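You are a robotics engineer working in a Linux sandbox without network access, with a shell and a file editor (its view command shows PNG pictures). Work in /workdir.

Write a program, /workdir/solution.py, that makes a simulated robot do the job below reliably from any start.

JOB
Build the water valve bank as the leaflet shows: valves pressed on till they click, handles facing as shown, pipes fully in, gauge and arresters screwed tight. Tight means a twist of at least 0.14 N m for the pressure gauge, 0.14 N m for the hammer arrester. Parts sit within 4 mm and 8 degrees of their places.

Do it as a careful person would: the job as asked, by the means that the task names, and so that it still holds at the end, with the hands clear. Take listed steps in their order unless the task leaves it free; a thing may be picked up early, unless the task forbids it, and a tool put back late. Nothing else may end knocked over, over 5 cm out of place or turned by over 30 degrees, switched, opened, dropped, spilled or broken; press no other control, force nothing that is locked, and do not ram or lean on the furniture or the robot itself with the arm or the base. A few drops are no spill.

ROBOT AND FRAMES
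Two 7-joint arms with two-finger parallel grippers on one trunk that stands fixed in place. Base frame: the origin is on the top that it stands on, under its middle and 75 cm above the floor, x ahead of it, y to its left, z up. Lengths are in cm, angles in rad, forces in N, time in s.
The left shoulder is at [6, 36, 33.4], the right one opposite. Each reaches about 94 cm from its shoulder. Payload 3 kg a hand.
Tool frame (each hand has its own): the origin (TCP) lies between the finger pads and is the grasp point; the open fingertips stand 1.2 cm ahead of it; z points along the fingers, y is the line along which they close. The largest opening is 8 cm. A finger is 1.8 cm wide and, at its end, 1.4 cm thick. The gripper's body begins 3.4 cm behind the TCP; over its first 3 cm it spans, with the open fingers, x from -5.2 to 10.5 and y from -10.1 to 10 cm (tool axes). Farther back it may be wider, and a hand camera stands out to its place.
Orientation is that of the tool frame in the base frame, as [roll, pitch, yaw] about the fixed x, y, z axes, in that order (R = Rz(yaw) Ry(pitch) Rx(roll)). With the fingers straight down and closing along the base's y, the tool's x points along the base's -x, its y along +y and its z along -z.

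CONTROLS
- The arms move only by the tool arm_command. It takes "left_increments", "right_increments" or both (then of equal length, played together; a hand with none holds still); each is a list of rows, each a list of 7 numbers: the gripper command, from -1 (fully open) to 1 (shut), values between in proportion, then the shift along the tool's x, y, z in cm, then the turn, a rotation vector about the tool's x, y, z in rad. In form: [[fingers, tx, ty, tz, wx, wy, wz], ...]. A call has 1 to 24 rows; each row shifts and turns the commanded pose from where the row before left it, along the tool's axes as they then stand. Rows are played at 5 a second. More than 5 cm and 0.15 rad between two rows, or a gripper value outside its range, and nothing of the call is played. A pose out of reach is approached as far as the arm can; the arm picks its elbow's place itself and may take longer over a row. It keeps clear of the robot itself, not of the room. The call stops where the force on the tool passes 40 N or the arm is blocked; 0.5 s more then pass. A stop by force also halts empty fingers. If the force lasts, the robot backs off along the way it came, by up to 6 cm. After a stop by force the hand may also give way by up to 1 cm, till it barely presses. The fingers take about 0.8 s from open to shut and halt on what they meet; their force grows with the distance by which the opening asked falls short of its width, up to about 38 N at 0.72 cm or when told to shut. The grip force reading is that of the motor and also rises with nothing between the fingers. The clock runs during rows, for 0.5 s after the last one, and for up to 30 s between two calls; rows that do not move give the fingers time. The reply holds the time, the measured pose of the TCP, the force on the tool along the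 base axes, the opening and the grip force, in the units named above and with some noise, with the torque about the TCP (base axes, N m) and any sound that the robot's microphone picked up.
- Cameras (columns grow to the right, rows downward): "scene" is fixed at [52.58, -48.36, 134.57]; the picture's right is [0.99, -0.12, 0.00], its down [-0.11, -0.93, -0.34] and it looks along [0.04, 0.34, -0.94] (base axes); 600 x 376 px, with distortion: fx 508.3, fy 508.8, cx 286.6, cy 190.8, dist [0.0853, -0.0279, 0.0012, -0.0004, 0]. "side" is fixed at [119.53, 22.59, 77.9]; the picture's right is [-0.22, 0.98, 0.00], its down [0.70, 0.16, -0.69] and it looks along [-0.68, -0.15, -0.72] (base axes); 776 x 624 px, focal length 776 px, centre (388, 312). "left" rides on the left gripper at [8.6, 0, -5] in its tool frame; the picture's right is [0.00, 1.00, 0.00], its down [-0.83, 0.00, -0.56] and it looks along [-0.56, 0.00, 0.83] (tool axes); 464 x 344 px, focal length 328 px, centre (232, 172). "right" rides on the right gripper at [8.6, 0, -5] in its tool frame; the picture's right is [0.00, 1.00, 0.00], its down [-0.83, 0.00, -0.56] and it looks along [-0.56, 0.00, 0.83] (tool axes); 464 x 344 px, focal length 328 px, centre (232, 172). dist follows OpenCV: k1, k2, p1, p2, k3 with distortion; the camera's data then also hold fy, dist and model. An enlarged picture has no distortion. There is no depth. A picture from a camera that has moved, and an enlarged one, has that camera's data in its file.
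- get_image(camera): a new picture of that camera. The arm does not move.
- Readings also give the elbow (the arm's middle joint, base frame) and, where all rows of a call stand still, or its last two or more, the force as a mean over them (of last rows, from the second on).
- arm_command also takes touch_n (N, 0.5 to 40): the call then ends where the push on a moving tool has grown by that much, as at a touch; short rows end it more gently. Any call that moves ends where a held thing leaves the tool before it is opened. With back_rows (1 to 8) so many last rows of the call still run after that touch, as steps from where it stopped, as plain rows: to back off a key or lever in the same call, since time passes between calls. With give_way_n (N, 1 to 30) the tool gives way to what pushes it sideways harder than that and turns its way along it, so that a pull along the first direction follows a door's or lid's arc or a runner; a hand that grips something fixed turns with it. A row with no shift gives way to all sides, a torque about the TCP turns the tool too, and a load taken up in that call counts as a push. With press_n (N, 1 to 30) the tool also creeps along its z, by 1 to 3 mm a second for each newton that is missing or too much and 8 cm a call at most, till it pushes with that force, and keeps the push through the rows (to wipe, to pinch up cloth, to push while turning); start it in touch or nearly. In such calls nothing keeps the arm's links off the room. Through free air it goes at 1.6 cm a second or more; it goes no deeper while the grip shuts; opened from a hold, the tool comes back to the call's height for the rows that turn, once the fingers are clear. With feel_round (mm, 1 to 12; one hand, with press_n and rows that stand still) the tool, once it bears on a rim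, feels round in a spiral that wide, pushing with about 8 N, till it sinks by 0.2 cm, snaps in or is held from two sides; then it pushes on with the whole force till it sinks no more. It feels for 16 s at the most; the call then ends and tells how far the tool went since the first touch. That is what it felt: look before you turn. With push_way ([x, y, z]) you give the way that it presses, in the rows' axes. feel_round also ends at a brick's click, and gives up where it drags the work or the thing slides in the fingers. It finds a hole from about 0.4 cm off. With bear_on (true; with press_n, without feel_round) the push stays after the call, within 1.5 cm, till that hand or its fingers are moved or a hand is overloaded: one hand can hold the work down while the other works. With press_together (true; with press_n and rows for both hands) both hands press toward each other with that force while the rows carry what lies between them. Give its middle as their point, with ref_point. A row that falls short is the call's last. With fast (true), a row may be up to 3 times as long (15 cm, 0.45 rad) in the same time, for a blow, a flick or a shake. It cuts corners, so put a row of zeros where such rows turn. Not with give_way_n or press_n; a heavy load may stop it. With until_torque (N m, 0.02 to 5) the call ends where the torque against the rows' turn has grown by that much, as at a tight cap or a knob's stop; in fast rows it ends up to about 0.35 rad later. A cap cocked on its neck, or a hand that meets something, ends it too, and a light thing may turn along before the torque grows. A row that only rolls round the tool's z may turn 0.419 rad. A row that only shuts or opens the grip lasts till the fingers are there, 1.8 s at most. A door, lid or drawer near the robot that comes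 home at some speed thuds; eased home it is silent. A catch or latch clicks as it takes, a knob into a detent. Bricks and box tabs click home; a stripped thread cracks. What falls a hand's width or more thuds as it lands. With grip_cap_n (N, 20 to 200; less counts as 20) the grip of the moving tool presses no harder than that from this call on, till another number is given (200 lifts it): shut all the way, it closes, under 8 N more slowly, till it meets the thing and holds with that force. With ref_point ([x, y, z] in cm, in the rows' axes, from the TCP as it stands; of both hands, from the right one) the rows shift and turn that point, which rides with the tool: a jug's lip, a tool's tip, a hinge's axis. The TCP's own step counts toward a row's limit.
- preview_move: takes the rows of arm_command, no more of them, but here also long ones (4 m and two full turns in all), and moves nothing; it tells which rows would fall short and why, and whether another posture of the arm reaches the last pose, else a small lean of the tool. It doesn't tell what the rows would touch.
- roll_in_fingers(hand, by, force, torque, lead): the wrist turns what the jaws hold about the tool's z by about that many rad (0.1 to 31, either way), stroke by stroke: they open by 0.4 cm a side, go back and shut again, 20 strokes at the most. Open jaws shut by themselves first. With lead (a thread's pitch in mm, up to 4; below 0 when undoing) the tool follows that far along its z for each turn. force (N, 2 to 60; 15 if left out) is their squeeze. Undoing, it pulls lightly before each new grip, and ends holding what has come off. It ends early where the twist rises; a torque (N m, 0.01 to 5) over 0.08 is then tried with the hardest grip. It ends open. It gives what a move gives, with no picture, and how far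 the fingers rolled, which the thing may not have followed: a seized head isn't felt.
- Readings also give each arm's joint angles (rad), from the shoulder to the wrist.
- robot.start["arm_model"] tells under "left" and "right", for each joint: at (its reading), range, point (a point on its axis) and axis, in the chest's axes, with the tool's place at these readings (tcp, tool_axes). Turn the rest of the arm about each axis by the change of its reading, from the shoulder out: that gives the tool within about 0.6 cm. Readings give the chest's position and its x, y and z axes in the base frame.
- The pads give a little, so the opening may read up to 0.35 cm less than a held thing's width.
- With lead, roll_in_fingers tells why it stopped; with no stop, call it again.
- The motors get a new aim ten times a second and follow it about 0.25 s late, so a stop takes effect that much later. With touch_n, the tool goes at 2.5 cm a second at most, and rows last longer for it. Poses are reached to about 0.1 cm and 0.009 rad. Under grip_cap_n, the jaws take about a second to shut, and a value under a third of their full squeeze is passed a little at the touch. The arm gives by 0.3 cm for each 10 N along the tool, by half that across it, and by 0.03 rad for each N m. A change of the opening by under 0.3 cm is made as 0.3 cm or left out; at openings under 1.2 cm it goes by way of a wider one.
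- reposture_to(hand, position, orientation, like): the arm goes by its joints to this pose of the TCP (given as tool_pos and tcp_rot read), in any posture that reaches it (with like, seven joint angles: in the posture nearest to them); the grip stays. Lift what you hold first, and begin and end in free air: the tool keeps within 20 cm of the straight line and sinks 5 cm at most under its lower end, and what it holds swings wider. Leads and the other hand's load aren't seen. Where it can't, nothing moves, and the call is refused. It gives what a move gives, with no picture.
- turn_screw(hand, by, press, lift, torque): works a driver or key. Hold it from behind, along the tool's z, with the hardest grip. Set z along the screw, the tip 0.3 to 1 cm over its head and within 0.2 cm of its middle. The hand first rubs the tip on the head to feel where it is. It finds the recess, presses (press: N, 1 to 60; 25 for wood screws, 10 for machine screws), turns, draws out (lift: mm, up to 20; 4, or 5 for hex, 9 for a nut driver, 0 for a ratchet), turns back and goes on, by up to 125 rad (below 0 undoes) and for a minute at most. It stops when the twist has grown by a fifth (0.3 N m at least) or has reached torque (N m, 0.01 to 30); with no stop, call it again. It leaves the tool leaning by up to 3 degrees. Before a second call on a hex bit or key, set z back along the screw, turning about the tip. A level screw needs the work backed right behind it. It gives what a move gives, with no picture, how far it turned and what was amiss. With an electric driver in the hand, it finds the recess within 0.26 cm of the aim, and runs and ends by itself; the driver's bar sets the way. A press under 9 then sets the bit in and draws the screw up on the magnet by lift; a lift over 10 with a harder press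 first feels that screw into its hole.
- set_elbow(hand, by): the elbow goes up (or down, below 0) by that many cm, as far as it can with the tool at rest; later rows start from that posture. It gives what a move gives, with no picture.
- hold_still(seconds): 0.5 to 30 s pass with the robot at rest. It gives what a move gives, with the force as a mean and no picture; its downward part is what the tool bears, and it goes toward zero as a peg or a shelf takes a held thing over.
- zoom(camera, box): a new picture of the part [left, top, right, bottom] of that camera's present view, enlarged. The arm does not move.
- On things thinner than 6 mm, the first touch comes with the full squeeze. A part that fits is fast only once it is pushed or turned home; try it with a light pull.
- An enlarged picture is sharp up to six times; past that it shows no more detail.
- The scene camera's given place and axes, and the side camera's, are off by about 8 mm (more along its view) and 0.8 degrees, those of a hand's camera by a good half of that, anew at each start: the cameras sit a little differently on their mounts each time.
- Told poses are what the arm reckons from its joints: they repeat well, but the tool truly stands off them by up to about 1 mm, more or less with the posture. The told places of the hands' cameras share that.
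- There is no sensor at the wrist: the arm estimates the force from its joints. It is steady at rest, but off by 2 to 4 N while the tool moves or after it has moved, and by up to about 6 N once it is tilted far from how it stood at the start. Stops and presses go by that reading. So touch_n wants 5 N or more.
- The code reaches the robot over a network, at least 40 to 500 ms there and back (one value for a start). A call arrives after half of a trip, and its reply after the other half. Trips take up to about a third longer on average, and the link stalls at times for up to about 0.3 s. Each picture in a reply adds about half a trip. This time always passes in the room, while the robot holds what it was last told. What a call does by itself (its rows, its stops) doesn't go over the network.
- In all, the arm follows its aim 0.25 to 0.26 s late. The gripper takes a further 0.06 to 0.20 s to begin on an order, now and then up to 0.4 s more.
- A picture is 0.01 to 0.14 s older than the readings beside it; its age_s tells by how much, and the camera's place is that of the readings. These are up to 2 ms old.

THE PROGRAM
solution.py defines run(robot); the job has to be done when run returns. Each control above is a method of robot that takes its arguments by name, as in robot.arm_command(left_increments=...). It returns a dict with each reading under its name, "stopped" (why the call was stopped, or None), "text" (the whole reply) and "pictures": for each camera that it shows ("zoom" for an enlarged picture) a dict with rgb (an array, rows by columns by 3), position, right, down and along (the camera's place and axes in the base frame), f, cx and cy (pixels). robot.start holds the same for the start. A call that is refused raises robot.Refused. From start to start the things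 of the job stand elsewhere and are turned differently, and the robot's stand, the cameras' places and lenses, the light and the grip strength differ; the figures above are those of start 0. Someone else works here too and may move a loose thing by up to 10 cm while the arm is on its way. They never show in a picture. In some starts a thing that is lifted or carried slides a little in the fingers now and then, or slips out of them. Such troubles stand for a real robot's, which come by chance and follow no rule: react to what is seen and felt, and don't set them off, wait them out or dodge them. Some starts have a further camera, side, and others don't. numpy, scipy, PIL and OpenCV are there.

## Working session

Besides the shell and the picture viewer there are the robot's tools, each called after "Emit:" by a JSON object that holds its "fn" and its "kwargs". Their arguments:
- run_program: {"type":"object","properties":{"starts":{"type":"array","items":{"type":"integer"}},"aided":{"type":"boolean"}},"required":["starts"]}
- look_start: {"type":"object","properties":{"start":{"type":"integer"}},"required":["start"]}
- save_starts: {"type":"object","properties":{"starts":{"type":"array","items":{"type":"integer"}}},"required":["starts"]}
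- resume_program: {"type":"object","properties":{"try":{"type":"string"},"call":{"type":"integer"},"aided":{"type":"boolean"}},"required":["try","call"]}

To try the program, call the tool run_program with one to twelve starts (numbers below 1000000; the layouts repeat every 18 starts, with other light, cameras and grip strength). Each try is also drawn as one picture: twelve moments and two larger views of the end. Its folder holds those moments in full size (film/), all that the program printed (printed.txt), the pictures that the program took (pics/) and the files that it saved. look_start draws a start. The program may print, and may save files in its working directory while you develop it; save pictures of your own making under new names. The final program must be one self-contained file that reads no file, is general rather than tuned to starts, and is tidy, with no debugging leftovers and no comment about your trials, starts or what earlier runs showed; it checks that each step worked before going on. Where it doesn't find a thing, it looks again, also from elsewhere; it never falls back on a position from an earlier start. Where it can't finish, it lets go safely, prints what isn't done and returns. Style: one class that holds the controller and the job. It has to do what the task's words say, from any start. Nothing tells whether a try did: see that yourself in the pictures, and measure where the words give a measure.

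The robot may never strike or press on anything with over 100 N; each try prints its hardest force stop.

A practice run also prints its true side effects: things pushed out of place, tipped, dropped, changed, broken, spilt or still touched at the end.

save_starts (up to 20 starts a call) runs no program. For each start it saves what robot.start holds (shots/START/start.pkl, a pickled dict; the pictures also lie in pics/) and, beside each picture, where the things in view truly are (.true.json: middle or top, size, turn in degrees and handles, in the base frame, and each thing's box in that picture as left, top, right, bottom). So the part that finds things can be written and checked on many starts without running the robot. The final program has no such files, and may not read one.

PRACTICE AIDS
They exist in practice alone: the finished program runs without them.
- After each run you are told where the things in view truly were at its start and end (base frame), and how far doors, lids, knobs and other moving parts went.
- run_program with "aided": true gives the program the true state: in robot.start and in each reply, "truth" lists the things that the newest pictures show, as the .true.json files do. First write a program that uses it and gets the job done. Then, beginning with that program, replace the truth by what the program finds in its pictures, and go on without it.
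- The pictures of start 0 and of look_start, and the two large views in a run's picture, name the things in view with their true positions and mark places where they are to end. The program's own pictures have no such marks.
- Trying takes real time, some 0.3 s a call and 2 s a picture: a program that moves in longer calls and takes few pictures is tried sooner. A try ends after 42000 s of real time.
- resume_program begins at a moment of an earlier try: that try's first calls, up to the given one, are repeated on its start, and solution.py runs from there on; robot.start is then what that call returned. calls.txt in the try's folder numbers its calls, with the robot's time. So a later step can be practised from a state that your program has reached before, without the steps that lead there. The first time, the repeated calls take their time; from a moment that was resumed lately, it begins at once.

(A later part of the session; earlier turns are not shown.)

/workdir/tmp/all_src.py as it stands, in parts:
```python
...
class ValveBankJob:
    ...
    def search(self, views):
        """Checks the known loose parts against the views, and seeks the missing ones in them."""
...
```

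Emit:
{"fn": "run_program", "kwargs": {"starts": [181,182,183,185,186,187,189,190,191,193,194,197], "aided": true}}

```text
start 181: the program ran to its end; ended at 101 s after 64 calls; force stops 0; side effects: none; picture: runs/020_start181/film.png
truly, at the start (base frame, cm): blue pipe middle [73.0, 15.4, 5.9], turned 45.0 degrees; blue pipe middle [80.0, 22.5, 5.9], turned 45.0 degrees; blue pipe middle [72.7, 22.8, 5.9], turned 45.0 degrees; blue pipe middle [76.5, 19.0, 5.9], turned 45.0 degrees; red pipe middle [69.1, 19.3, 5.9], turned 45.0 degrees; red pipe middle [76.2, 26.3, 5.9], turned 45.0 degrees; red pipe middle [81.4, 27.8, 5.9], turned 45.0 degrees; blue valve middle [28.0, -26.1, 2.1], turned 33.0 degrees; blue valve middle [32.6, -6.0, 2.0], turned -39.0 degrees; blue valve middle [16.9, -3.1, 1.8], turned 101.0 degrees; blue valve middle [18.9, -17.2, 2.0], turned 2.0 degrees; red valve middle [23.4, -12.5, 2.0], turned -38.0 degrees; red valve middle [47.2, -16.4, 1.4], turned -40.0 degrees; red valve middle [24.9, -2.8, 2.0], turned -63.0 degrees; pressure gauge middle [78.3, 33.5, 3.3], turned -165.0 degrees; hammer arrester middle [64.5, 23.5, 5.8], turned 45.0 degrees
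truly, at the end (base frame, cm): blue pipe middle [73.0, 15.4, 5.9], turned 45.0 degrees; blue pipe middle [80.0, 22.5, 5.9], turned 45.0 degrees; blue pipe middle [72.7, 22.8, 5.9], turned 45.0 degrees; blue pipe middle [76.5, 19.0, 5.9], turned 45.0 degrees; red pipe middle [69.1, 19.3, 5.9], turned 45.0 degrees; red pipe middle [76.2, 26.3, 5.9], turned 45.0 degrees; red pipe middle [81.4, 27.8, 5.9], turned 45.0 degrees; blue valve middle [28.0, -26.1, 2.1], turned 33.0 degrees; blue valve middle [32.6, -6.0, 2.0], turned -39.0 degrees; blue valve middle [16.9, -3.1, 1.8], turned 101.0 degrees; blue valve middle [18.9, -17.2, 2.0], turned 2.0 degrees; red valve middle [23.4, -12.5, 2.0], turned -38.0 degrees; red valve middle [47.2, -16.4, 1.4], turned -40.0 degrees; red valve middle [24.9, -2.8, 2.0], turned -63.0 degrees; pressure gauge middle [78.3, 33.5, 3.3], turned -165.0 degrees; hammer arrester middle [64.5, 23.5, 5.8], turned 45.0 degrees
troubles 0 []
Not done: gauge on the HOT bar, arrester on the HOT bar, arrester on the COLD bar, red valve at port 1, red valve at port 2, red valve at port 3, blue
cpu 71 {'survey': 54}

start 182: the program ran to its end; ended at 96 s after 65 calls; force stops 0; side effects: none; picture: runs/020_start182/film.png
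truly, at the start (base frame, cm): blue pipe middle [73.0, 15.4, 5.9], turned 45.0 degrees; blue pipe middle [80.0, 22.5, 5.9], turned 45.0 degrees; blue pipe middle [72.7, 22.8, 5.9], turned 45.0 degrees; blue pipe middle [76.5, 19.0, 5.9], turned 45.0 degrees; red pipe middle [69.1, 19.3, 5.9], turned 45.0 degrees; red pipe middle [76.2, 26.3, 5.9], turned 45.0 degrees; red pipe middle [81.4, 27.8, 5.9], turned 45.0 degrees; blue valve middle [17.0, -10.3, 2.0], turned 59.0 degrees; blue valve middle [60.6, -3.4, 1.7], turned 1.0 degrees; blue valve middle [29.6, -21.5, 2.0], turned -143.0 degrees; blue valve middle [23.5, -25.6, 1.7], turned -118.0 degrees; red valve middle [20.4, -19.2, 2.0], turned 94.0 degrees; red valve middle [45.5, -18.5, 1.4], turned -39.0 degrees; red valve middle [23.5, -1.2, 2.0], turned -50.0 degrees; pressure gauge middle [75.2, 33.7, 3.3], turned -164.0 degrees; hammer arrester middle [64.5, 23.5, 5.8], turned 45.0 degrees
truly, at the end (base frame, cm): blue pipe middle [73.0, 15.4, 5.9], turned 45.0 degrees; blue pipe middle [80.0, 22.5, 5.9], turned 45.0 degrees; blue pipe middle [72.7, 22.8, 5.9], turned 45.0 degrees; blue pipe middle [76.5, 19.0, 5.9], turned 45.0 degrees; red pipe middle [69.1, 19.3, 5.9], turned 45.0 degrees; red pipe middle [76.2, 26.3, 5.9], turned 45.0 degrees; red pipe middle [81.4, 27.8, 5.9], turned 45.0 degrees; blue valve middle [17.0, -10.3, 2.0], turned 59.0 degrees; blue valve middle [60.6, -3.4, 1.7], turned 1.0 degrees; blue valve middle [29.6, -21.5, 2.0], turned -143.0 degrees; blue valve middle [23.5, -25.6, 1.7], turned -118.0 degrees; red valve middle [20.4, -19.2, 2.0], turned 94.0 degrees; red valve middle [45.5, -18.5, 1.4], turned -39.0 degrees; red valve middle [23.5, -1.2, 2.0], turned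 -50.0 degrees; pressure gauge middle [75.2, 33.7, 3.3], turned -164.0 degrees; hammer arrester middle [64.5, 23.5, 5.8], turned 45.0 degrees
troubles 0 []
Not done: gauge on the HOT bar, arrester on the HOT bar, arrester on the COLD bar, red valve at port 1, red valve at port 2, red valve at port 3, blue
cpu 54 {}

start 183: the program ran to its end; ended at 107 s after 65 calls; force stops 0; side effects: none; picture: runs/020_start183/film.png
truly, at the start (base frame, cm): blue pipe middle [73.0, 15.4, 5.9], turned 45.0 degrees; blue pipe middle [80.0, 22.5, 5.9], turned 45.0 degrees; blue pipe middle [72.7, 22.8, 5.9], turned 45.0 degrees; blue pipe middle [76.5, 19.0, 5.9], turned 45.0 degrees; red pipe middle [69.1, 19.3, 5.9], turned 45.0 degrees; red pipe middle [76.2, 26.3, 5.9], turned 45.0 degrees; red pipe middle [81.4, 27.8, 5.9], turned 45.0 degrees; blue valve middle [38.6, -22.2, 2.0], turned 169.0 degrees; blue valve middle [36.4, 11.8, 2.0], turned 63.0 degrees; blue valve middle [28.3, -21.9, 2.0], turned 105.0 degrees; blue valve middle [18.1, -15.4, 2.0], turned 97.0 degrees; red valve middle [32.7, -11.9, 2.1], turned 44.0 degrees; red valve middle [50.2, -14.0, 1.7], turned -96.0 degrees; red valve middle [23.9, -0.9, 2.0], turned 64.0 degrees; pressure gauge middle [72.0, 39.0, 3.3], turned -143.0 degrees; hammer arrester middle [64.5, 23.5, 5.8], turned 45.0 degrees
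truly, at the end (base frame, cm): blue pipe middle [73.0, 15.4, 5.9], turned 45.0 degrees; blue pipe middle [80.0, 22.5, 5.9], turned 45.0 degrees; blue pipe middle [72.7, 22.8, 5.9], turned 45.0 degrees; blue pipe middle [76.5, 19.0, 5.9], turned 45.0 degrees; red pipe middle [69.1, 19.3, 5.9], turned 45.0 degrees; red pipe middle [76.2, 26.3, 5.9], turned 45.0 degrees; red pipe middle [81.4, 27.8, 5.9], turned 45.0 degrees; blue valve middle [38.6, -22.2, 2.0], turned 169.0 degrees; blue valve middle [36.4, 11.8, 2.0], turned 63.0 degrees; blue valve middle [28.3, -21.9, 2.0], turned 105.0 degrees; blue valve middle [18.1, -15.4, 2.0], turned 97.0 degrees; red valve middle [32.7, -11.9, 2.1], turned 44.0 degrees; red valve middle [50.2, -14.0, 1.7], turned -96.0 degrees; red valve middle [23.9, -0.9, 2.0], turned 64.0 degrees; pressure gauge middle [72.0, 39.0, 3.3], turned -143.0 degrees; hammer arrester middle [64.5, 23.5, 5.8], turned 45.0 degrees
troubles 0 []
Not done: gauge on the HOT bar, arrester on the HOT bar, arrester on the COLD bar, red valve at port 1, red valve at port 2, red valve at port 3, blue
cpu 56 {'survey': 40}

start 185: the program ran to its end; ended at 114 s after 65 calls; force stops 0; side effects: none; picture: runs/020_start185/film.png
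truly, at the start (base frame, cm): blue pipe middle [73.0, 15.4, 5.9], turned 45.0 degrees; blue pipe middle [80.0, 22.5, 5.9], turned 45.0 degrees; blue pipe middle [72.7, 22.8, 5.9], turned 45.0 degrees; blue pipe middle [76.5, 19.0, 5.9], turned 45.0 degrees; red pipe middle [69.2, 19.2, 5.9], turned 45.0 degrees; red pipe middle [76.2, 26.3, 5.9], turned 45.0 degrees; red pipe middle [81.5, 27.7, 5.9], turned 45.0 degrees; blue valve middle [17.2, -11.7, 2.0], turned -75.0 degrees; blue valve middle [40.8, 17.9, 2.0], turned 148.0 degrees; blue valve middle [30.4, -28.4, 2.0], turned -113.0 degrees; blue valve middle [21.3, -17.7, 2.0], turned -72.0 degrees; red valve middle [25.7, -10.9, 2.0], turned -172.0 degrees; red valve middle [43.1, -16.3, 2.0], turned 129.0 degrees; red valve middle [19.9, -1.6, 2.0], turned -139.0 degrees; pressure gauge middle [73.4, 39.6, 3.3], turned -38.0 degrees; hammer arrester middle [64.5, 23.5, 5.8], turned 45.0 degrees
truly, at the end (base frame, cm): blue pipe middle [73.0, 15.4, 5.9], turned 45.0 degrees; blue pipe middle [80.0, 22.5, 5.9], turned 45.0 degrees; blue pipe middle [72.7, 22.8, 5.9], turned 45.0 degrees; blue pipe middle [76.5, 19.0, 5.9], turned 45.0 degrees; red pipe middle [69.2, 19.2, 5.9], turned 45.0 degrees; red pipe middle [76.2, 26.3, 5.9], turned 45.0 degrees; red pipe middle [81.5, 27.7, 5.9], turned 45.0 degrees; blue valve middle [17.2, -11.7, 2.0], turned -75.0 degrees; blue valve middle [40.8, 17.9, 2.0], turned 148.0 degrees; blue valve middle [30.4, -28.4, 2.0], turned -113.0 degrees; blue valve middle [21.3, -17.7, 2.0], turned -72.0 degrees; red valve middle [25.7, -10.9, 2.0], turned -172.0 degrees; red valve middle [43.1, -16.3, 2.0], turned 129.0 degrees; red valve middle [19.9, -1.6, 2.0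], turned -139.0 degrees; pressure gauge middle [73.4, 39.6, 3.3], turned -38.0 degrees; hammer arrester middle [64.5, 23.5, 5.8], turned 45.0 degrees
troubles 0 []
Not done: gauge on the HOT bar, arrester on the HOT bar, arrester on the COLD bar, red valve at port 1, red valve at port 2, red valve at port 3, blue
cpu 53 {}

start 186: the program ran to its end; ended at 96 s after 65 calls; force stops 0; side effects: none; picture: runs/020_start186/film.png
truly, at the start (base frame, cm): blue pipe middle [73.0, 15.4, 5.9], turned 45.0 degrees; blue pipe middle [80.0, 22.5, 5.9], turned 45.0 degrees; blue pipe middle [72.7, 22.8, 5.9], turned 45.0 degrees; blue pipe middle [76.5, 19.0, 5.9], turned 45.0 degrees; red pipe middle [69.1, 19.3, 5.9], turned 45.0 degrees; red pipe middle [76.2, 26.3, 5.9], turned 45.0 degrees; red pipe middle [81.4, 27.8, 5.9], turned 45.0 degrees; blue valve middle [31.6, -16.9, 2.0], turned -60.0 degrees; blue valve middle [34.7, -10.2, 3.9], turned 30.0 degrees; blue valve middle [17.3, -17.4, 1.8], turned -144.0 degrees; blue valve middle [26.9, -22.8, 2.0], turned 53.0 degrees; red valve middle [22.4, -9.3, 2.0], turned 40.0 degrees; red valve middle [31.4, 3.4, 2.0], turned 163.0 degrees; red valve middle [27.9, -3.6, 2.0], turned 54.0 degrees; pressure gauge middle [67.9, 36.7, 3.3], turned 174.0 degrees; hammer arrester middle [64.5, 23.5, 5.8], turned 45.0 degrees
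truly, at the end (base frame, cm): blue pipe middle [73.0, 15.4, 5.9], turned 45.0 degrees; blue pipe middle [80.0, 22.5, 5.9], turned 45.0 degrees; blue pipe middle [72.7, 22.8, 5.9], turned 45.0 degrees; blue pipe middle [76.5, 19.0, 5.9], turned 45.0 degrees; red pipe middle [69.1, 19.3, 5.9], turned 45.0 degrees; red pipe middle [76.2, 26.3, 5.9], turned 45.0 degrees; red pipe middle [81.4, 27.8, 5.9], turned 45.0 degrees; blue valve middle [31.6, -16.9, 2.0], turned -60.0 degrees; blue valve middle [34.7, -10.2, 3.9], turned 30.0 degrees; blue valve middle [17.3, -17.4, 1.8], turned -144.0 degrees; blue valve middle [26.9, -22.8, 2.0], turned 53.0 degrees; red valve middle [22.4, -9.3, 2.0], turned 40.0 degrees; red valve middle [31.4, 3.4, 2.0], turned 163.0 degrees; red valve middle [27.9, -3.6, 2.0], turned 54.0 degrees; pressure gauge middle [67.9, 36.7, 3.3], turned 174.0 degrees; hammer arrester middle [64.5, 23.5, 5.8], turned 45.0 degrees
troubles 0 []
Not done: gauge on the HOT bar, arrester on the HOT bar, arrester on the COLD bar, red valve at port 1, red valve at port 2, red valve at port 3, blue
cpu 75 {'survey': 60}

start 187: the program ran to its end; ended at 118 s after 65 calls; force stops 0; side effects: none; picture: runs/020_start187/film.png
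truly, at the start (base frame, cm): blue pipe middle [73.0, 15.4, 5.9], turned 45.0 degrees; blue pipe middle [80.0, 22.5, 5.9], turned 45.0 degrees; blue pipe middle [72.7, 22.8, 5.9], turned 45.0 degrees; blue pipe middle [76.5, 19.0, 5.9], turned 45.0 degrees; red pipe middle [69.1, 19.3, 5.9], turned 45.0 degrees; red pipe middle [76.2, 26.3, 5.9], turned 45.0 degrees; red pipe middle [81.4, 27.8, 5.9], turned 45.0 degrees; blue valve middle [30.0, -28.7, 2.0], turned -124.0 degrees; blue valve middle [28.9, 1.7, 2.0], turned 84.0 degrees; blue valve middle [39.9, -23.3, 1.8], turned -13.0 degrees; blue valve middle [16.7, -15.6, 2.0], turned -53.0 degrees; red valve middle [22.0, -8.2, 2.0], turned -51.0 degrees; red valve middle [43.6, -19.4, 1.8], turned -57.0 degrees; red valve middle [21.7, -1.1, 2.0], turned 135.0 degrees; pressure gauge middle [61.7, 33.9, 3.3], turned -54.0 degrees; hammer arrester middle [64.5, 23.5, 5.8], turned 45.0 degrees
truly, at the end (base frame, cm): blue pipe middle [73.0, 15.4, 5.9], turned 45.0 degrees; blue pipe middle [80.0, 22.5, 5.9], turned 45.0 degrees; blue pipe middle [72.7, 22.8, 5.9], turned 45.0 degrees; blue pipe middle [76.5, 19.0, 5.9], turned 45.0 degrees; red pipe middle [69.1, 19.3, 5.9], turned 45.0 degrees; red pipe middle [76.2, 26.3, 5.9], turned 45.0 degrees; red pipe middle [81.4, 27.8, 5.9], turned 45.0 degrees; blue valve middle [30.0, -28.7, 2.0], turned -124.0 degrees; blue valve middle [28.9, 1.7, 2.0], turned 84.0 degrees; blue valve middle [39.9, -23.3, 1.8], turned -13.0 degrees; blue valve middle [16.7, -15.6, 2.0], turned -53.0 degrees; red valve middle [22.0, -8.2, 2.0], turned -51.0 degrees; red valve middle [43.6, -19.4, 1.8], turned -57.0 degrees; red valve middle [21.7, -1.1, 2.0], turned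 135.0 degrees; pressure gauge middle [61.7, 33.9, 3.3], turned -54.0 degrees; hammer arrester middle [64.5, 23.5, 5.8], turned 45.0 degrees
troubles 0 []
Not done: gauge on the HOT bar, arrester on the HOT bar, arrester on the COLD bar, red valve at port 1, red valve at port 2, red valve at port 3, blue
cpu 55 {}

start 189: the program ran to its end; ended at 110 s after 65 calls; force stops 0; side effects: none; picture: runs/020_start189/film.png
truly, at the start (base frame, cm): blue pipe middle [73.0, 15.4, 5.9], turned 45.0 degrees; blue pipe middle [80.0, 22.5, 5.9], turned 45.0 degrees; blue pipe middle [72.7, 22.8, 5.9], turned 45.0 degrees; blue pipe middle [76.5, 19.0, 5.9], turned 45.0 degrees; red pipe middle [69.1, 19.3, 5.9], turned 45.0 degrees; red pipe middle [76.2, 26.3, 5.9], turned 45.0 degrees; red pipe middle [81.4, 27.8, 5.9], turned 45.0 degrees; blue valve middle [38.1, -26.8, 1.6], turned -56.0 degrees; blue valve middle [31.3, 2.8, 2.0], turned 149.0 degrees; blue valve middle [29.7, -30.3, 1.9], turned -104.0 degrees; blue valve middle [20.1, -13.2, 2.0], turned 116.0 degrees; red valve middle [27.8, -16.9, 2.0], turned -116.0 degrees; red valve middle [34.8, 8.9, 2.0], turned 58.0 degrees; red valve middle [23.9, -0.6, 2.0], turned 127.0 degrees; pressure gauge middle [79.2, 38.1, 2.4], turned 86.0 degrees; hammer arrester middle [64.5, 23.5, 5.8], turned 45.0 degrees
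truly, at the end (base frame, cm): blue pipe middle [73.0, 15.4, 5.9], turned 45.0 degrees; blue pipe middle [80.0, 22.5, 5.9], turned 45.0 degrees; blue pipe middle [72.7, 22.8, 5.9], turned 45.0 degrees; blue pipe middle [76.5, 19.0, 5.9], turned 45.0 degrees; red pipe middle [69.1, 19.3, 5.9], turned 45.0 degrees; red pipe middle [76.2, 26.3, 5.9], turned 45.0 degrees; red pipe middle [81.4, 27.8, 5.9], turned 45.0 degrees; blue valve middle [38.1, -26.8, 1.6], turned -56.0 degrees; blue valve middle [31.3, 2.8, 2.0], turned 149.0 degrees; blue valve middle [29.7, -30.3, 1.9], turned -104.0 degrees; blue valve middle [20.1, -13.2, 2.0], turned 116.0 degrees; red valve middle [27.8, -16.9, 2.0], turned -116.0 degrees; red valve middle [34.8, 8.9, 2.0], turned 58.0 degrees; red valve middle [23.9, -0.6, 2.0], turned 127.0 degrees; pressure gauge middle [79.2, 38.1, 2.4], turned 86.0 degrees; hammer arrester middle [64.5, 23.5, 5.8], turned 45.0 degrees
troubles 0 []
Not done: gauge on the HOT bar, arrester on the HOT bar, arrester on the COLD bar, red valve at port 1, red valve at port 2, red valve at port 3, blue
cpu 56 {'survey': 41}

start 190: the program ran to its end; ended at 103 s after 65 calls; force stops 0; side effects: none; picture: runs/020_start190/film.png
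truly, at the start (base frame, cm): blue pipe middle [73.0, 15.4, 5.9], turned 45.0 degrees; blue pipe middle [80.0, 22.5, 5.9], turned 45.0 degrees; blue pipe middle [72.7, 22.8, 5.9], turned 45.0 degrees; blue pipe middle [76.5, 19.0, 5.9], turned 45.0 degrees; red pipe middle [69.1, 19.3, 5.9], turned 45.0 degrees; red pipe middle [76.2, 26.3, 5.9], turned 45.0 degrees; red pipe middle [81.4, 27.8, 5.9], turned 45.0 degrees; blue valve middle [24.0, -12.9, 2.0], turned 14.0 degrees; blue valve middle [25.3, 3.0, 2.0], turned 47.0 degrees; blue valve middle [40.0, -23.7, 1.8], turned -23.0 degrees; blue valve middle [32.2, -30.9, 1.4], turned -47.0 degrees; red valve middle [15.8, -7.9, 2.0], turned 141.0 degrees; red valve middle [36.8, -10.7, 2.1], turned 147.0 degrees; red valve middle [21.7, -2.1, 2.0], turned 83.0 degrees; pressure gauge middle [66.9, 40.8, 3.3], turned 127.0 degrees; hammer arrester middle [64.5, 23.5, 5.8], turned 45.0 degrees
truly, at the end (base frame, cm): blue pipe middle [73.0, 15.4, 5.9], turned 45.0 degrees; blue pipe middle [80.0, 22.5, 5.9], turned 45.0 degrees; blue pipe middle [72.7, 22.8, 5.9], turned 45.0 degrees; blue pipe middle [76.5, 19.0, 5.9], turned 45.0 degrees; red pipe middle [69.1, 19.3, 5.9], turned 45.0 degrees; red pipe middle [76.2, 26.3, 5.9], turned 45.0 degrees; red pipe middle [81.4, 27.8, 5.9], turned 45.0 degrees; blue valve middle [24.0, -12.9, 2.0], turned 14.0 degrees; blue valve middle [25.3, 3.0, 2.0], turned 47.0 degrees; blue valve middle [40.0, -23.7, 1.8], turned -23.0 degrees; blue valve middle [32.2, -30.9, 1.4], turned -47.0 degrees; red valve middle [15.8, -7.9, 2.0], turned 141.0 degrees; red valve middle [36.8, -10.7, 2.1], turned 147.0 degrees; red valve middle [21.7, -2.1, 2.0], turned 83.0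 degrees; pressure gauge middle [66.9, 40.8, 3.3], turned 127.0 degrees; hammer arrester middle [64.5, 23.5, 5.8], turned 45.0 degrees
troubles 0 []
Not done: gauge on the HOT bar, arrester on the HOT bar, arrester on the COLD bar, red valve at port 1, red valve at port 2, red valve at port 3, blue
cpu 55 {'survey': 40}

start 191: the program ran to its end; ended at 115 s after 59 calls; force stops 0; side effects: none; picture: runs/020_start191/film.png
truly, at the start (base frame, cm): blue pipe middle [73.0, 15.4, 5.9], turned 45.0 degrees; blue pipe middle [80.0, 22.5, 5.9], turned 45.0 degrees; blue pipe middle [72.7, 22.8, 5.9], turned 45.0 degrees; blue pipe middle [76.5, 19.0, 5.9], turned 45.0 degrees; red pipe middle [69.1, 19.3, 5.9], turned 45.0 degrees; red pipe middle [76.2, 26.3, 5.9], turned 45.0 degrees; red pipe middle [81.4, 27.8, 5.9], turned 45.0 degrees; blue valve middle [26.4, -16.6, 2.0], turned -106.0 degrees; blue valve middle [30.8, -4.9, 2.0], turned 121.0 degrees; blue valve middle [22.3, -7.5, 2.0], turned -10.0 degrees; blue valve middle [38.0, -22.0, 2.0], turned 133.0 degrees; red valve middle [17.7, -16.5, 2.0], turned -2.0 degrees; red valve middle [42.2, -18.0, 2.0], turned 159.0 degrees; red valve middle [24.9, -1.8, 2.0], turned -129.0 degrees; pressure gauge middle [73.7, 36.6, 3.3], turned -140.0 degrees; hammer arrester middle [64.5, 23.5, 5.8], turned 45.0 degrees
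truly, at the end (base frame, cm): blue pipe middle [73.0, 15.4, 5.9], turned 45.0 degrees; blue pipe middle [80.0, 22.5, 5.9], turned 45.0 degrees; blue pipe middle [72.7, 22.8, 5.9], turned 45.0 degrees; blue pipe middle [76.5, 19.0, 5.9], turned 45.0 degrees; red pipe middle [69.1, 19.3, 5.9], turned 45.0 degrees; red pipe middle [76.2, 26.3, 5.9], turned 45.0 degrees; red pipe middle [81.4, 27.8, 5.9], turned 45.0 degrees; blue valve middle [26.4, -16.6, 2.0], turned -106.0 degrees; blue valve middle [30.8, -4.9, 2.0], turned 121.0 degrees; blue valve middle [22.3, -7.5, 2.0], turned -10.0 degrees; blue valve middle [38.0, -22.0, 2.0], turned 133.0 degrees; red valve middle [17.7, -16.5, 2.0], turned -2.0 degrees; red valve middle [42.2, -18.0, 2.0], turned 159.0 degrees; red valve middle [24.9, -1.8, 2.0], turned -129.0 degrees; pressure gauge middle [73.7, 36.6, 3.3], turned -140.0 degrees; hammer arrester middle [64.5, 23.5, 5.8], turned 45.0 degrees
troubles 0 []
Not done: gauge on the HOT bar, arrester on the HOT bar, arrester on the COLD bar, red valve at port 1, red valve at port 2, red valve at port 3, blue
cpu 45 {}

start 193: the program ran to its end; ended at 99 s after 65 calls; force stops 0; side effects: none; picture: runs/020_start193/film.png
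truly, at the start (base frame, cm): blue pipe middle [73.0, 15.4, 5.9], turned 45.0 degrees; blue pipe middle [80.0, 22.5, 5.9], turned 45.0 degrees; blue pipe middle [72.7, 22.8, 5.9], turned 45.0 degrees; blue pipe middle [76.5, 19.0, 5.9], turned 45.0 degrees; red pipe middle [69.1, 19.3, 5.9], turned 45.0 degrees; red pipe middle [76.2, 26.3, 5.9], turned 45.0 degrees; red pipe middle [81.4, 27.8, 5.9], turned 45.0 degrees; blue valve middle [32.8, -28.4, 2.0], turned -179.0 degrees; blue valve middle [31.7, 8.0, 2.0], turned -161.0 degrees; blue valve middle [39.8, -18.6, 2.0], turned -75.0 degrees; blue valve middle [23.9, -11.9, 2.0], turned -20.0 degrees; red valve middle [20.0, -19.1, 2.0], turned 157.0 degrees; red valve middle [29.5, -3.2, 2.0], turned -83.0 degrees; red valve middle [26.8, -7.1, 3.9], turned 39.0 degrees; pressure gauge middle [70.1, 40.8, 3.3], turned 159.0 degrees; hammer arrester middle [64.5, 23.5, 5.8], turned 45.0 degrees
truly, at the end (base frame, cm): blue pipe middle [73.0, 15.4, 5.9], turned 45.0 degrees; blue pipe middle [80.0, 22.5, 5.9], turned 45.0 degrees; blue pipe middle [72.7, 22.8, 5.9], turned 45.0 degrees; blue pipe middle [76.5, 19.0, 5.9], turned 45.0 degrees; red pipe middle [69.1, 19.3, 5.9], turned 45.0 degrees; red pipe middle [76.2, 26.3, 5.9], turned 45.0 degrees; red pipe middle [81.4, 27.8, 5.9], turned 45.0 degrees; blue valve middle [32.8, -28.4, 2.0], turned -179.0 degrees; blue valve middle [31.7, 8.0, 2.0], turned -161.0 degrees; blue valve middle [39.8, -18.6, 2.0], turned -75.0 degrees; blue valve middle [23.9, -11.9, 2.0], turned -20.0 degrees; red valve middle [20.0, -19.1, 2.0], turned 157.0 degrees; red valve middle [29.5, -3.2, 2.0], turned -83.0 degrees; red valve middle [26.8, -7.1, 3.9], turned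 39.0 degrees; pressure gauge middle [70.1, 40.8, 3.3], turned 159.0 degrees; hammer arrester middle [64.5, 23.5, 5.8], turned 45.0 degrees
troubles 0 []
Not done: gauge on the HOT bar, arrester on the HOT bar, arrester on the COLD bar, red valve at port 1, red valve at port 2, red valve at port 3, blue
cpu 55 {'survey': 40}

start 194: the program ran to its end; ended at 116 s after 65 calls; force stops 0; side effects: none; picture: runs/020_start194/film.png
truly, at the start (base frame, cm): blue pipe middle [73.0, 15.4, 5.9], turned 45.0 degrees; blue pipe middle [80.0, 22.5, 5.9], turned 45.0 degrees; blue pipe middle [72.7, 22.8, 5.9], turned 45.0 degrees; blue pipe middle [76.5, 19.0, 5.9], turned 45.0 degrees; red pipe middle [69.2, 19.2, 5.9], turned 45.0 degrees; red pipe middle [76.2, 26.3, 5.9], turned 45.0 degrees; red pipe middle [81.5, 27.7, 5.9], turned 45.0 degrees; blue valve middle [25.4, -9.2, 2.1], turned 60.0 degrees; blue valve middle [36.3, 7.3, 2.0], turned 25.0 degrees; blue valve middle [35.3, -12.2, 2.2], turned 125.0 degrees; blue valve middle [17.2, -18.5, 1.4], turned -128.0 degrees; red valve middle [31.8, -23.6, 3.9], turned -128.0 degrees; red valve middle [46.4, -17.9, 1.4], turned -33.0 degrees; red valve middle [22.9, -3.4, 2.0], turned -74.0 degrees; pressure gauge middle [67.0, 37.0, 3.3], turned 154.0 degrees; hammer arrester middle [64.5, 23.5, 5.8], turned 45.0 degrees
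truly, at the end (base frame, cm): blue pipe middle [73.0, 15.4, 5.9], turned 45.0 degrees; blue pipe middle [80.0, 22.5, 5.9], turned 45.0 degrees; blue pipe middle [72.7, 22.8, 5.9], turned 45.0 degrees; blue pipe middle [76.5, 19.0, 5.9], turned 45.0 degrees; red pipe middle [69.2, 19.2, 5.9], turned 45.0 degrees; red pipe middle [76.2, 26.3, 5.9], turned 45.0 degrees; red pipe middle [81.5, 27.7, 5.9], turned 45.0 degrees; blue valve middle [25.4, -9.2, 2.1], turned 60.0 degrees; blue valve middle [36.3, 7.3, 2.0], turned 25.0 degrees; blue valve middle [35.3, -12.2, 2.2], turned 125.0 degrees; blue valve middle [17.2, -18.5, 1.4], turned -128.0 degrees; red valve middle [31.8, -23.6, 3.9], turned -128.0 degrees; red valve middle [46.4, -17.9, 1.4], turned -33.0 degrees; red valve middle [22.9, -3.4, 2.0], turned -74.0 degrees; pressure gauge middle [67.0, 37.0, 3.3], turned 154.0 degrees; hammer arrester middle [64.5, 23.5, 5.8], turned 45.0 degrees
troubles 0 []
Not done: gauge on the HOT bar, arrester on the HOT bar, arrester on the COLD bar, red valve at port 1, red valve at port 2, red valve at port 3, blue
cpu 69 {'survey': 51}

start 197: the program ran to its end; ended at 99 s after 65 calls; force stops 0; side effects: none; picture: runs/020_start197/film.png
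truly, at the start (base frame, cm): blue pipe middle [73.0, 15.4, 5.9], turned 45.0 degrees; blue pipe middle [80.0, 22.5, 5.9], turned 45.0 degrees; blue pipe middle [72.7, 22.8, 5.9], turned 45.0 degrees; blue pipe middle [76.5, 19.0, 5.9], turned 45.0 degrees; red pipe middle [69.1, 19.3, 5.9], turned 45.0 degrees; red pipe middle [76.2, 26.3, 5.9], turned 45.0 degrees; red pipe middle [81.4, 27.8, 5.9], turned 45.0 degrees; blue valve middle [38.8, -25.1, 1.7], turned 3.0 degrees; blue valve middle [29.3, 0.2, 2.0], turned 45.0 degrees; blue valve middle [18.4, -5.1, 2.0], turned 31.0 degrees; blue valve middle [30.0, -8.1, 2.0], turned -125.0 degrees; red valve middle [23.0, -16.7, 2.2], turned -76.0 degrees; red valve middle [40.0, 15.0, 2.0], turned -60.0 degrees; red valve middle [29.6, 10.8, 1.6], turned 95.0 degrees; pressure gauge middle [87.6, 29.8, 2.4], turned -41.0 degrees; hammer arrester middle [64.5, 23.5, 5.8], turned 45.0 degrees
truly, at the end (base frame, cm): blue pipe middle [73.0, 15.4, 5.9], turned 45.0 degrees; blue pipe middle [80.0, 22.5, 5.9], turned 45.0 degrees; blue pipe middle [72.7, 22.8, 5.9], turned 45.0 degrees; blue pipe middle [76.5, 19.0, 5.9], turned 45.0 degrees; red pipe middle [69.1, 19.3, 5.9], turned 45.0 degrees; red pipe middle [76.2, 26.3, 5.9], turned 45.0 degrees; red pipe middle [81.4, 27.8, 5.9], turned 45.0 degrees; blue valve middle [38.8, -25.1, 1.7], turned 3.0 degrees; blue valve middle [29.3, 0.2, 2.0], turned 45.0 degrees; blue valve middle [18.4, -5.1, 2.0], turned 31.0 degrees; blue valve middle [30.0, -8.1, 2.0], turned -125.0 degrees; red valve middle [23.0, -16.7, 2.2], turned -76.0 degrees; red valve middle [40.0, 15.0, 2.0], turned -60.0 degrees; red valve middle [29.6, 10.8, 1.6], turned 95.0 degrees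; pressure gauge middle [87.6, 29.8, 2.4], turned -41.0 degrees; hammer arrester middle [64.5, 23.5, 5.8], turned 45.0 degrees
troubles 0 []
Not done: gauge on the HOT bar, arrester on the HOT bar, arrester on the COLD bar, red valve at port 1, red valve at port 2, red valve at port 3, blue
cpu 57 {'survey': 42}
```

```bash
cd /workdir; python3 - <<'E'
import glob,re,numpy as np
E=[]
for f in sorted(glob.glob('runs/020_*/trace.txt')):
    L=open(f).read().split('\n'); bad=[]
    for l in L:
        m=re.search(r'err\[(.*?)\]',l)
        if m:
            e=np.array(eval(m.group(1))); E.append(e)
            if np.linalg.norm(e)>.42 or float(l.split('] ')[1].split()[0])<.75: bad.append(l.strip())
    print(f[14:17],[l.strip()[:150] for l in L if 'survey' in l or '!!' in l],L[0].split('leaflet')[1],bad)
E=np.array(E); print(len(E),E.mean(0).round(2),E.std(0).round(2))
E
```

```text
181 ["survey 64 missing [] [('bv', [-30.6, 18.0, 2.4], 0.73)] 54s"]  [0.8, 24.0] True ['blue valve [-30.6, 18.0, 2.4] 0.73 err[0.02, 0.06, 0.16] y101.0 t86/86']
182 ['survey 65 missing [] [] 38s']  [-3.9, 22.1] True []
183 ['survey 65 missing [] [] 40s']  [-8.7, 25.3] True []
185 ['survey 65 missing [] [] 39s']  [-4.9, 26.4] True []
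186 ["survey 65 missing [] [('rp', [32.4, -2.9, 5.9], 0.73), ('gg', [33.7, 10.5, 3.3], 0.71), ('bv', [-29.7, -1.2, 2.2], 0.69), ('bv', [-22.7, 1.5, 3.9], 0."]  [-0.9, 22.8] True ['blue valve [-39.6, 7.8, 1.8] 0.75 err[-0.05, -0.13, -0.41] y-144.0 t90/92', 'blue valve [-29.7, -1.2, 2.2] 0.69 err[-0.14, -0.18, 0.1] y-60.0 t90/90', 'blue valve [-22.7, 1.5, 3.9] 0.66 err[-0.17, -0.04, -0.0] y30.0 t0/0']
187 ['survey 65 missing [] [] 39s']  [-4.0, 24.5] True []
189 ['survey 65 missing [] [] 41s']  [-2.4, 23.9] True []
190 ["survey 65 missing [] [('gg', [36.2, 14.3, 3.3], 0.7)] 40s"]  [-8.1, 24.7] True []
191 ["survey 59 missing [] [('gg', [38.0, 6.2, 3.3], 0.72)] 30s"]  [-5.7, 25.2] True []
193 ['survey 65 missing [] [] 40s']  [-6.5, 23.9] True []
194 ["survey 65 missing [] [('bv', [-23.6, -1.9, 2.4], 0.75)] 51s"]  [0.9, 24.6] True []
197 ['survey 65 missing [] [] 42s']  [-2.6, 24.7] True []
84 [-0.02 -0.05  0.13] [0.13 0.08 0.09]
```

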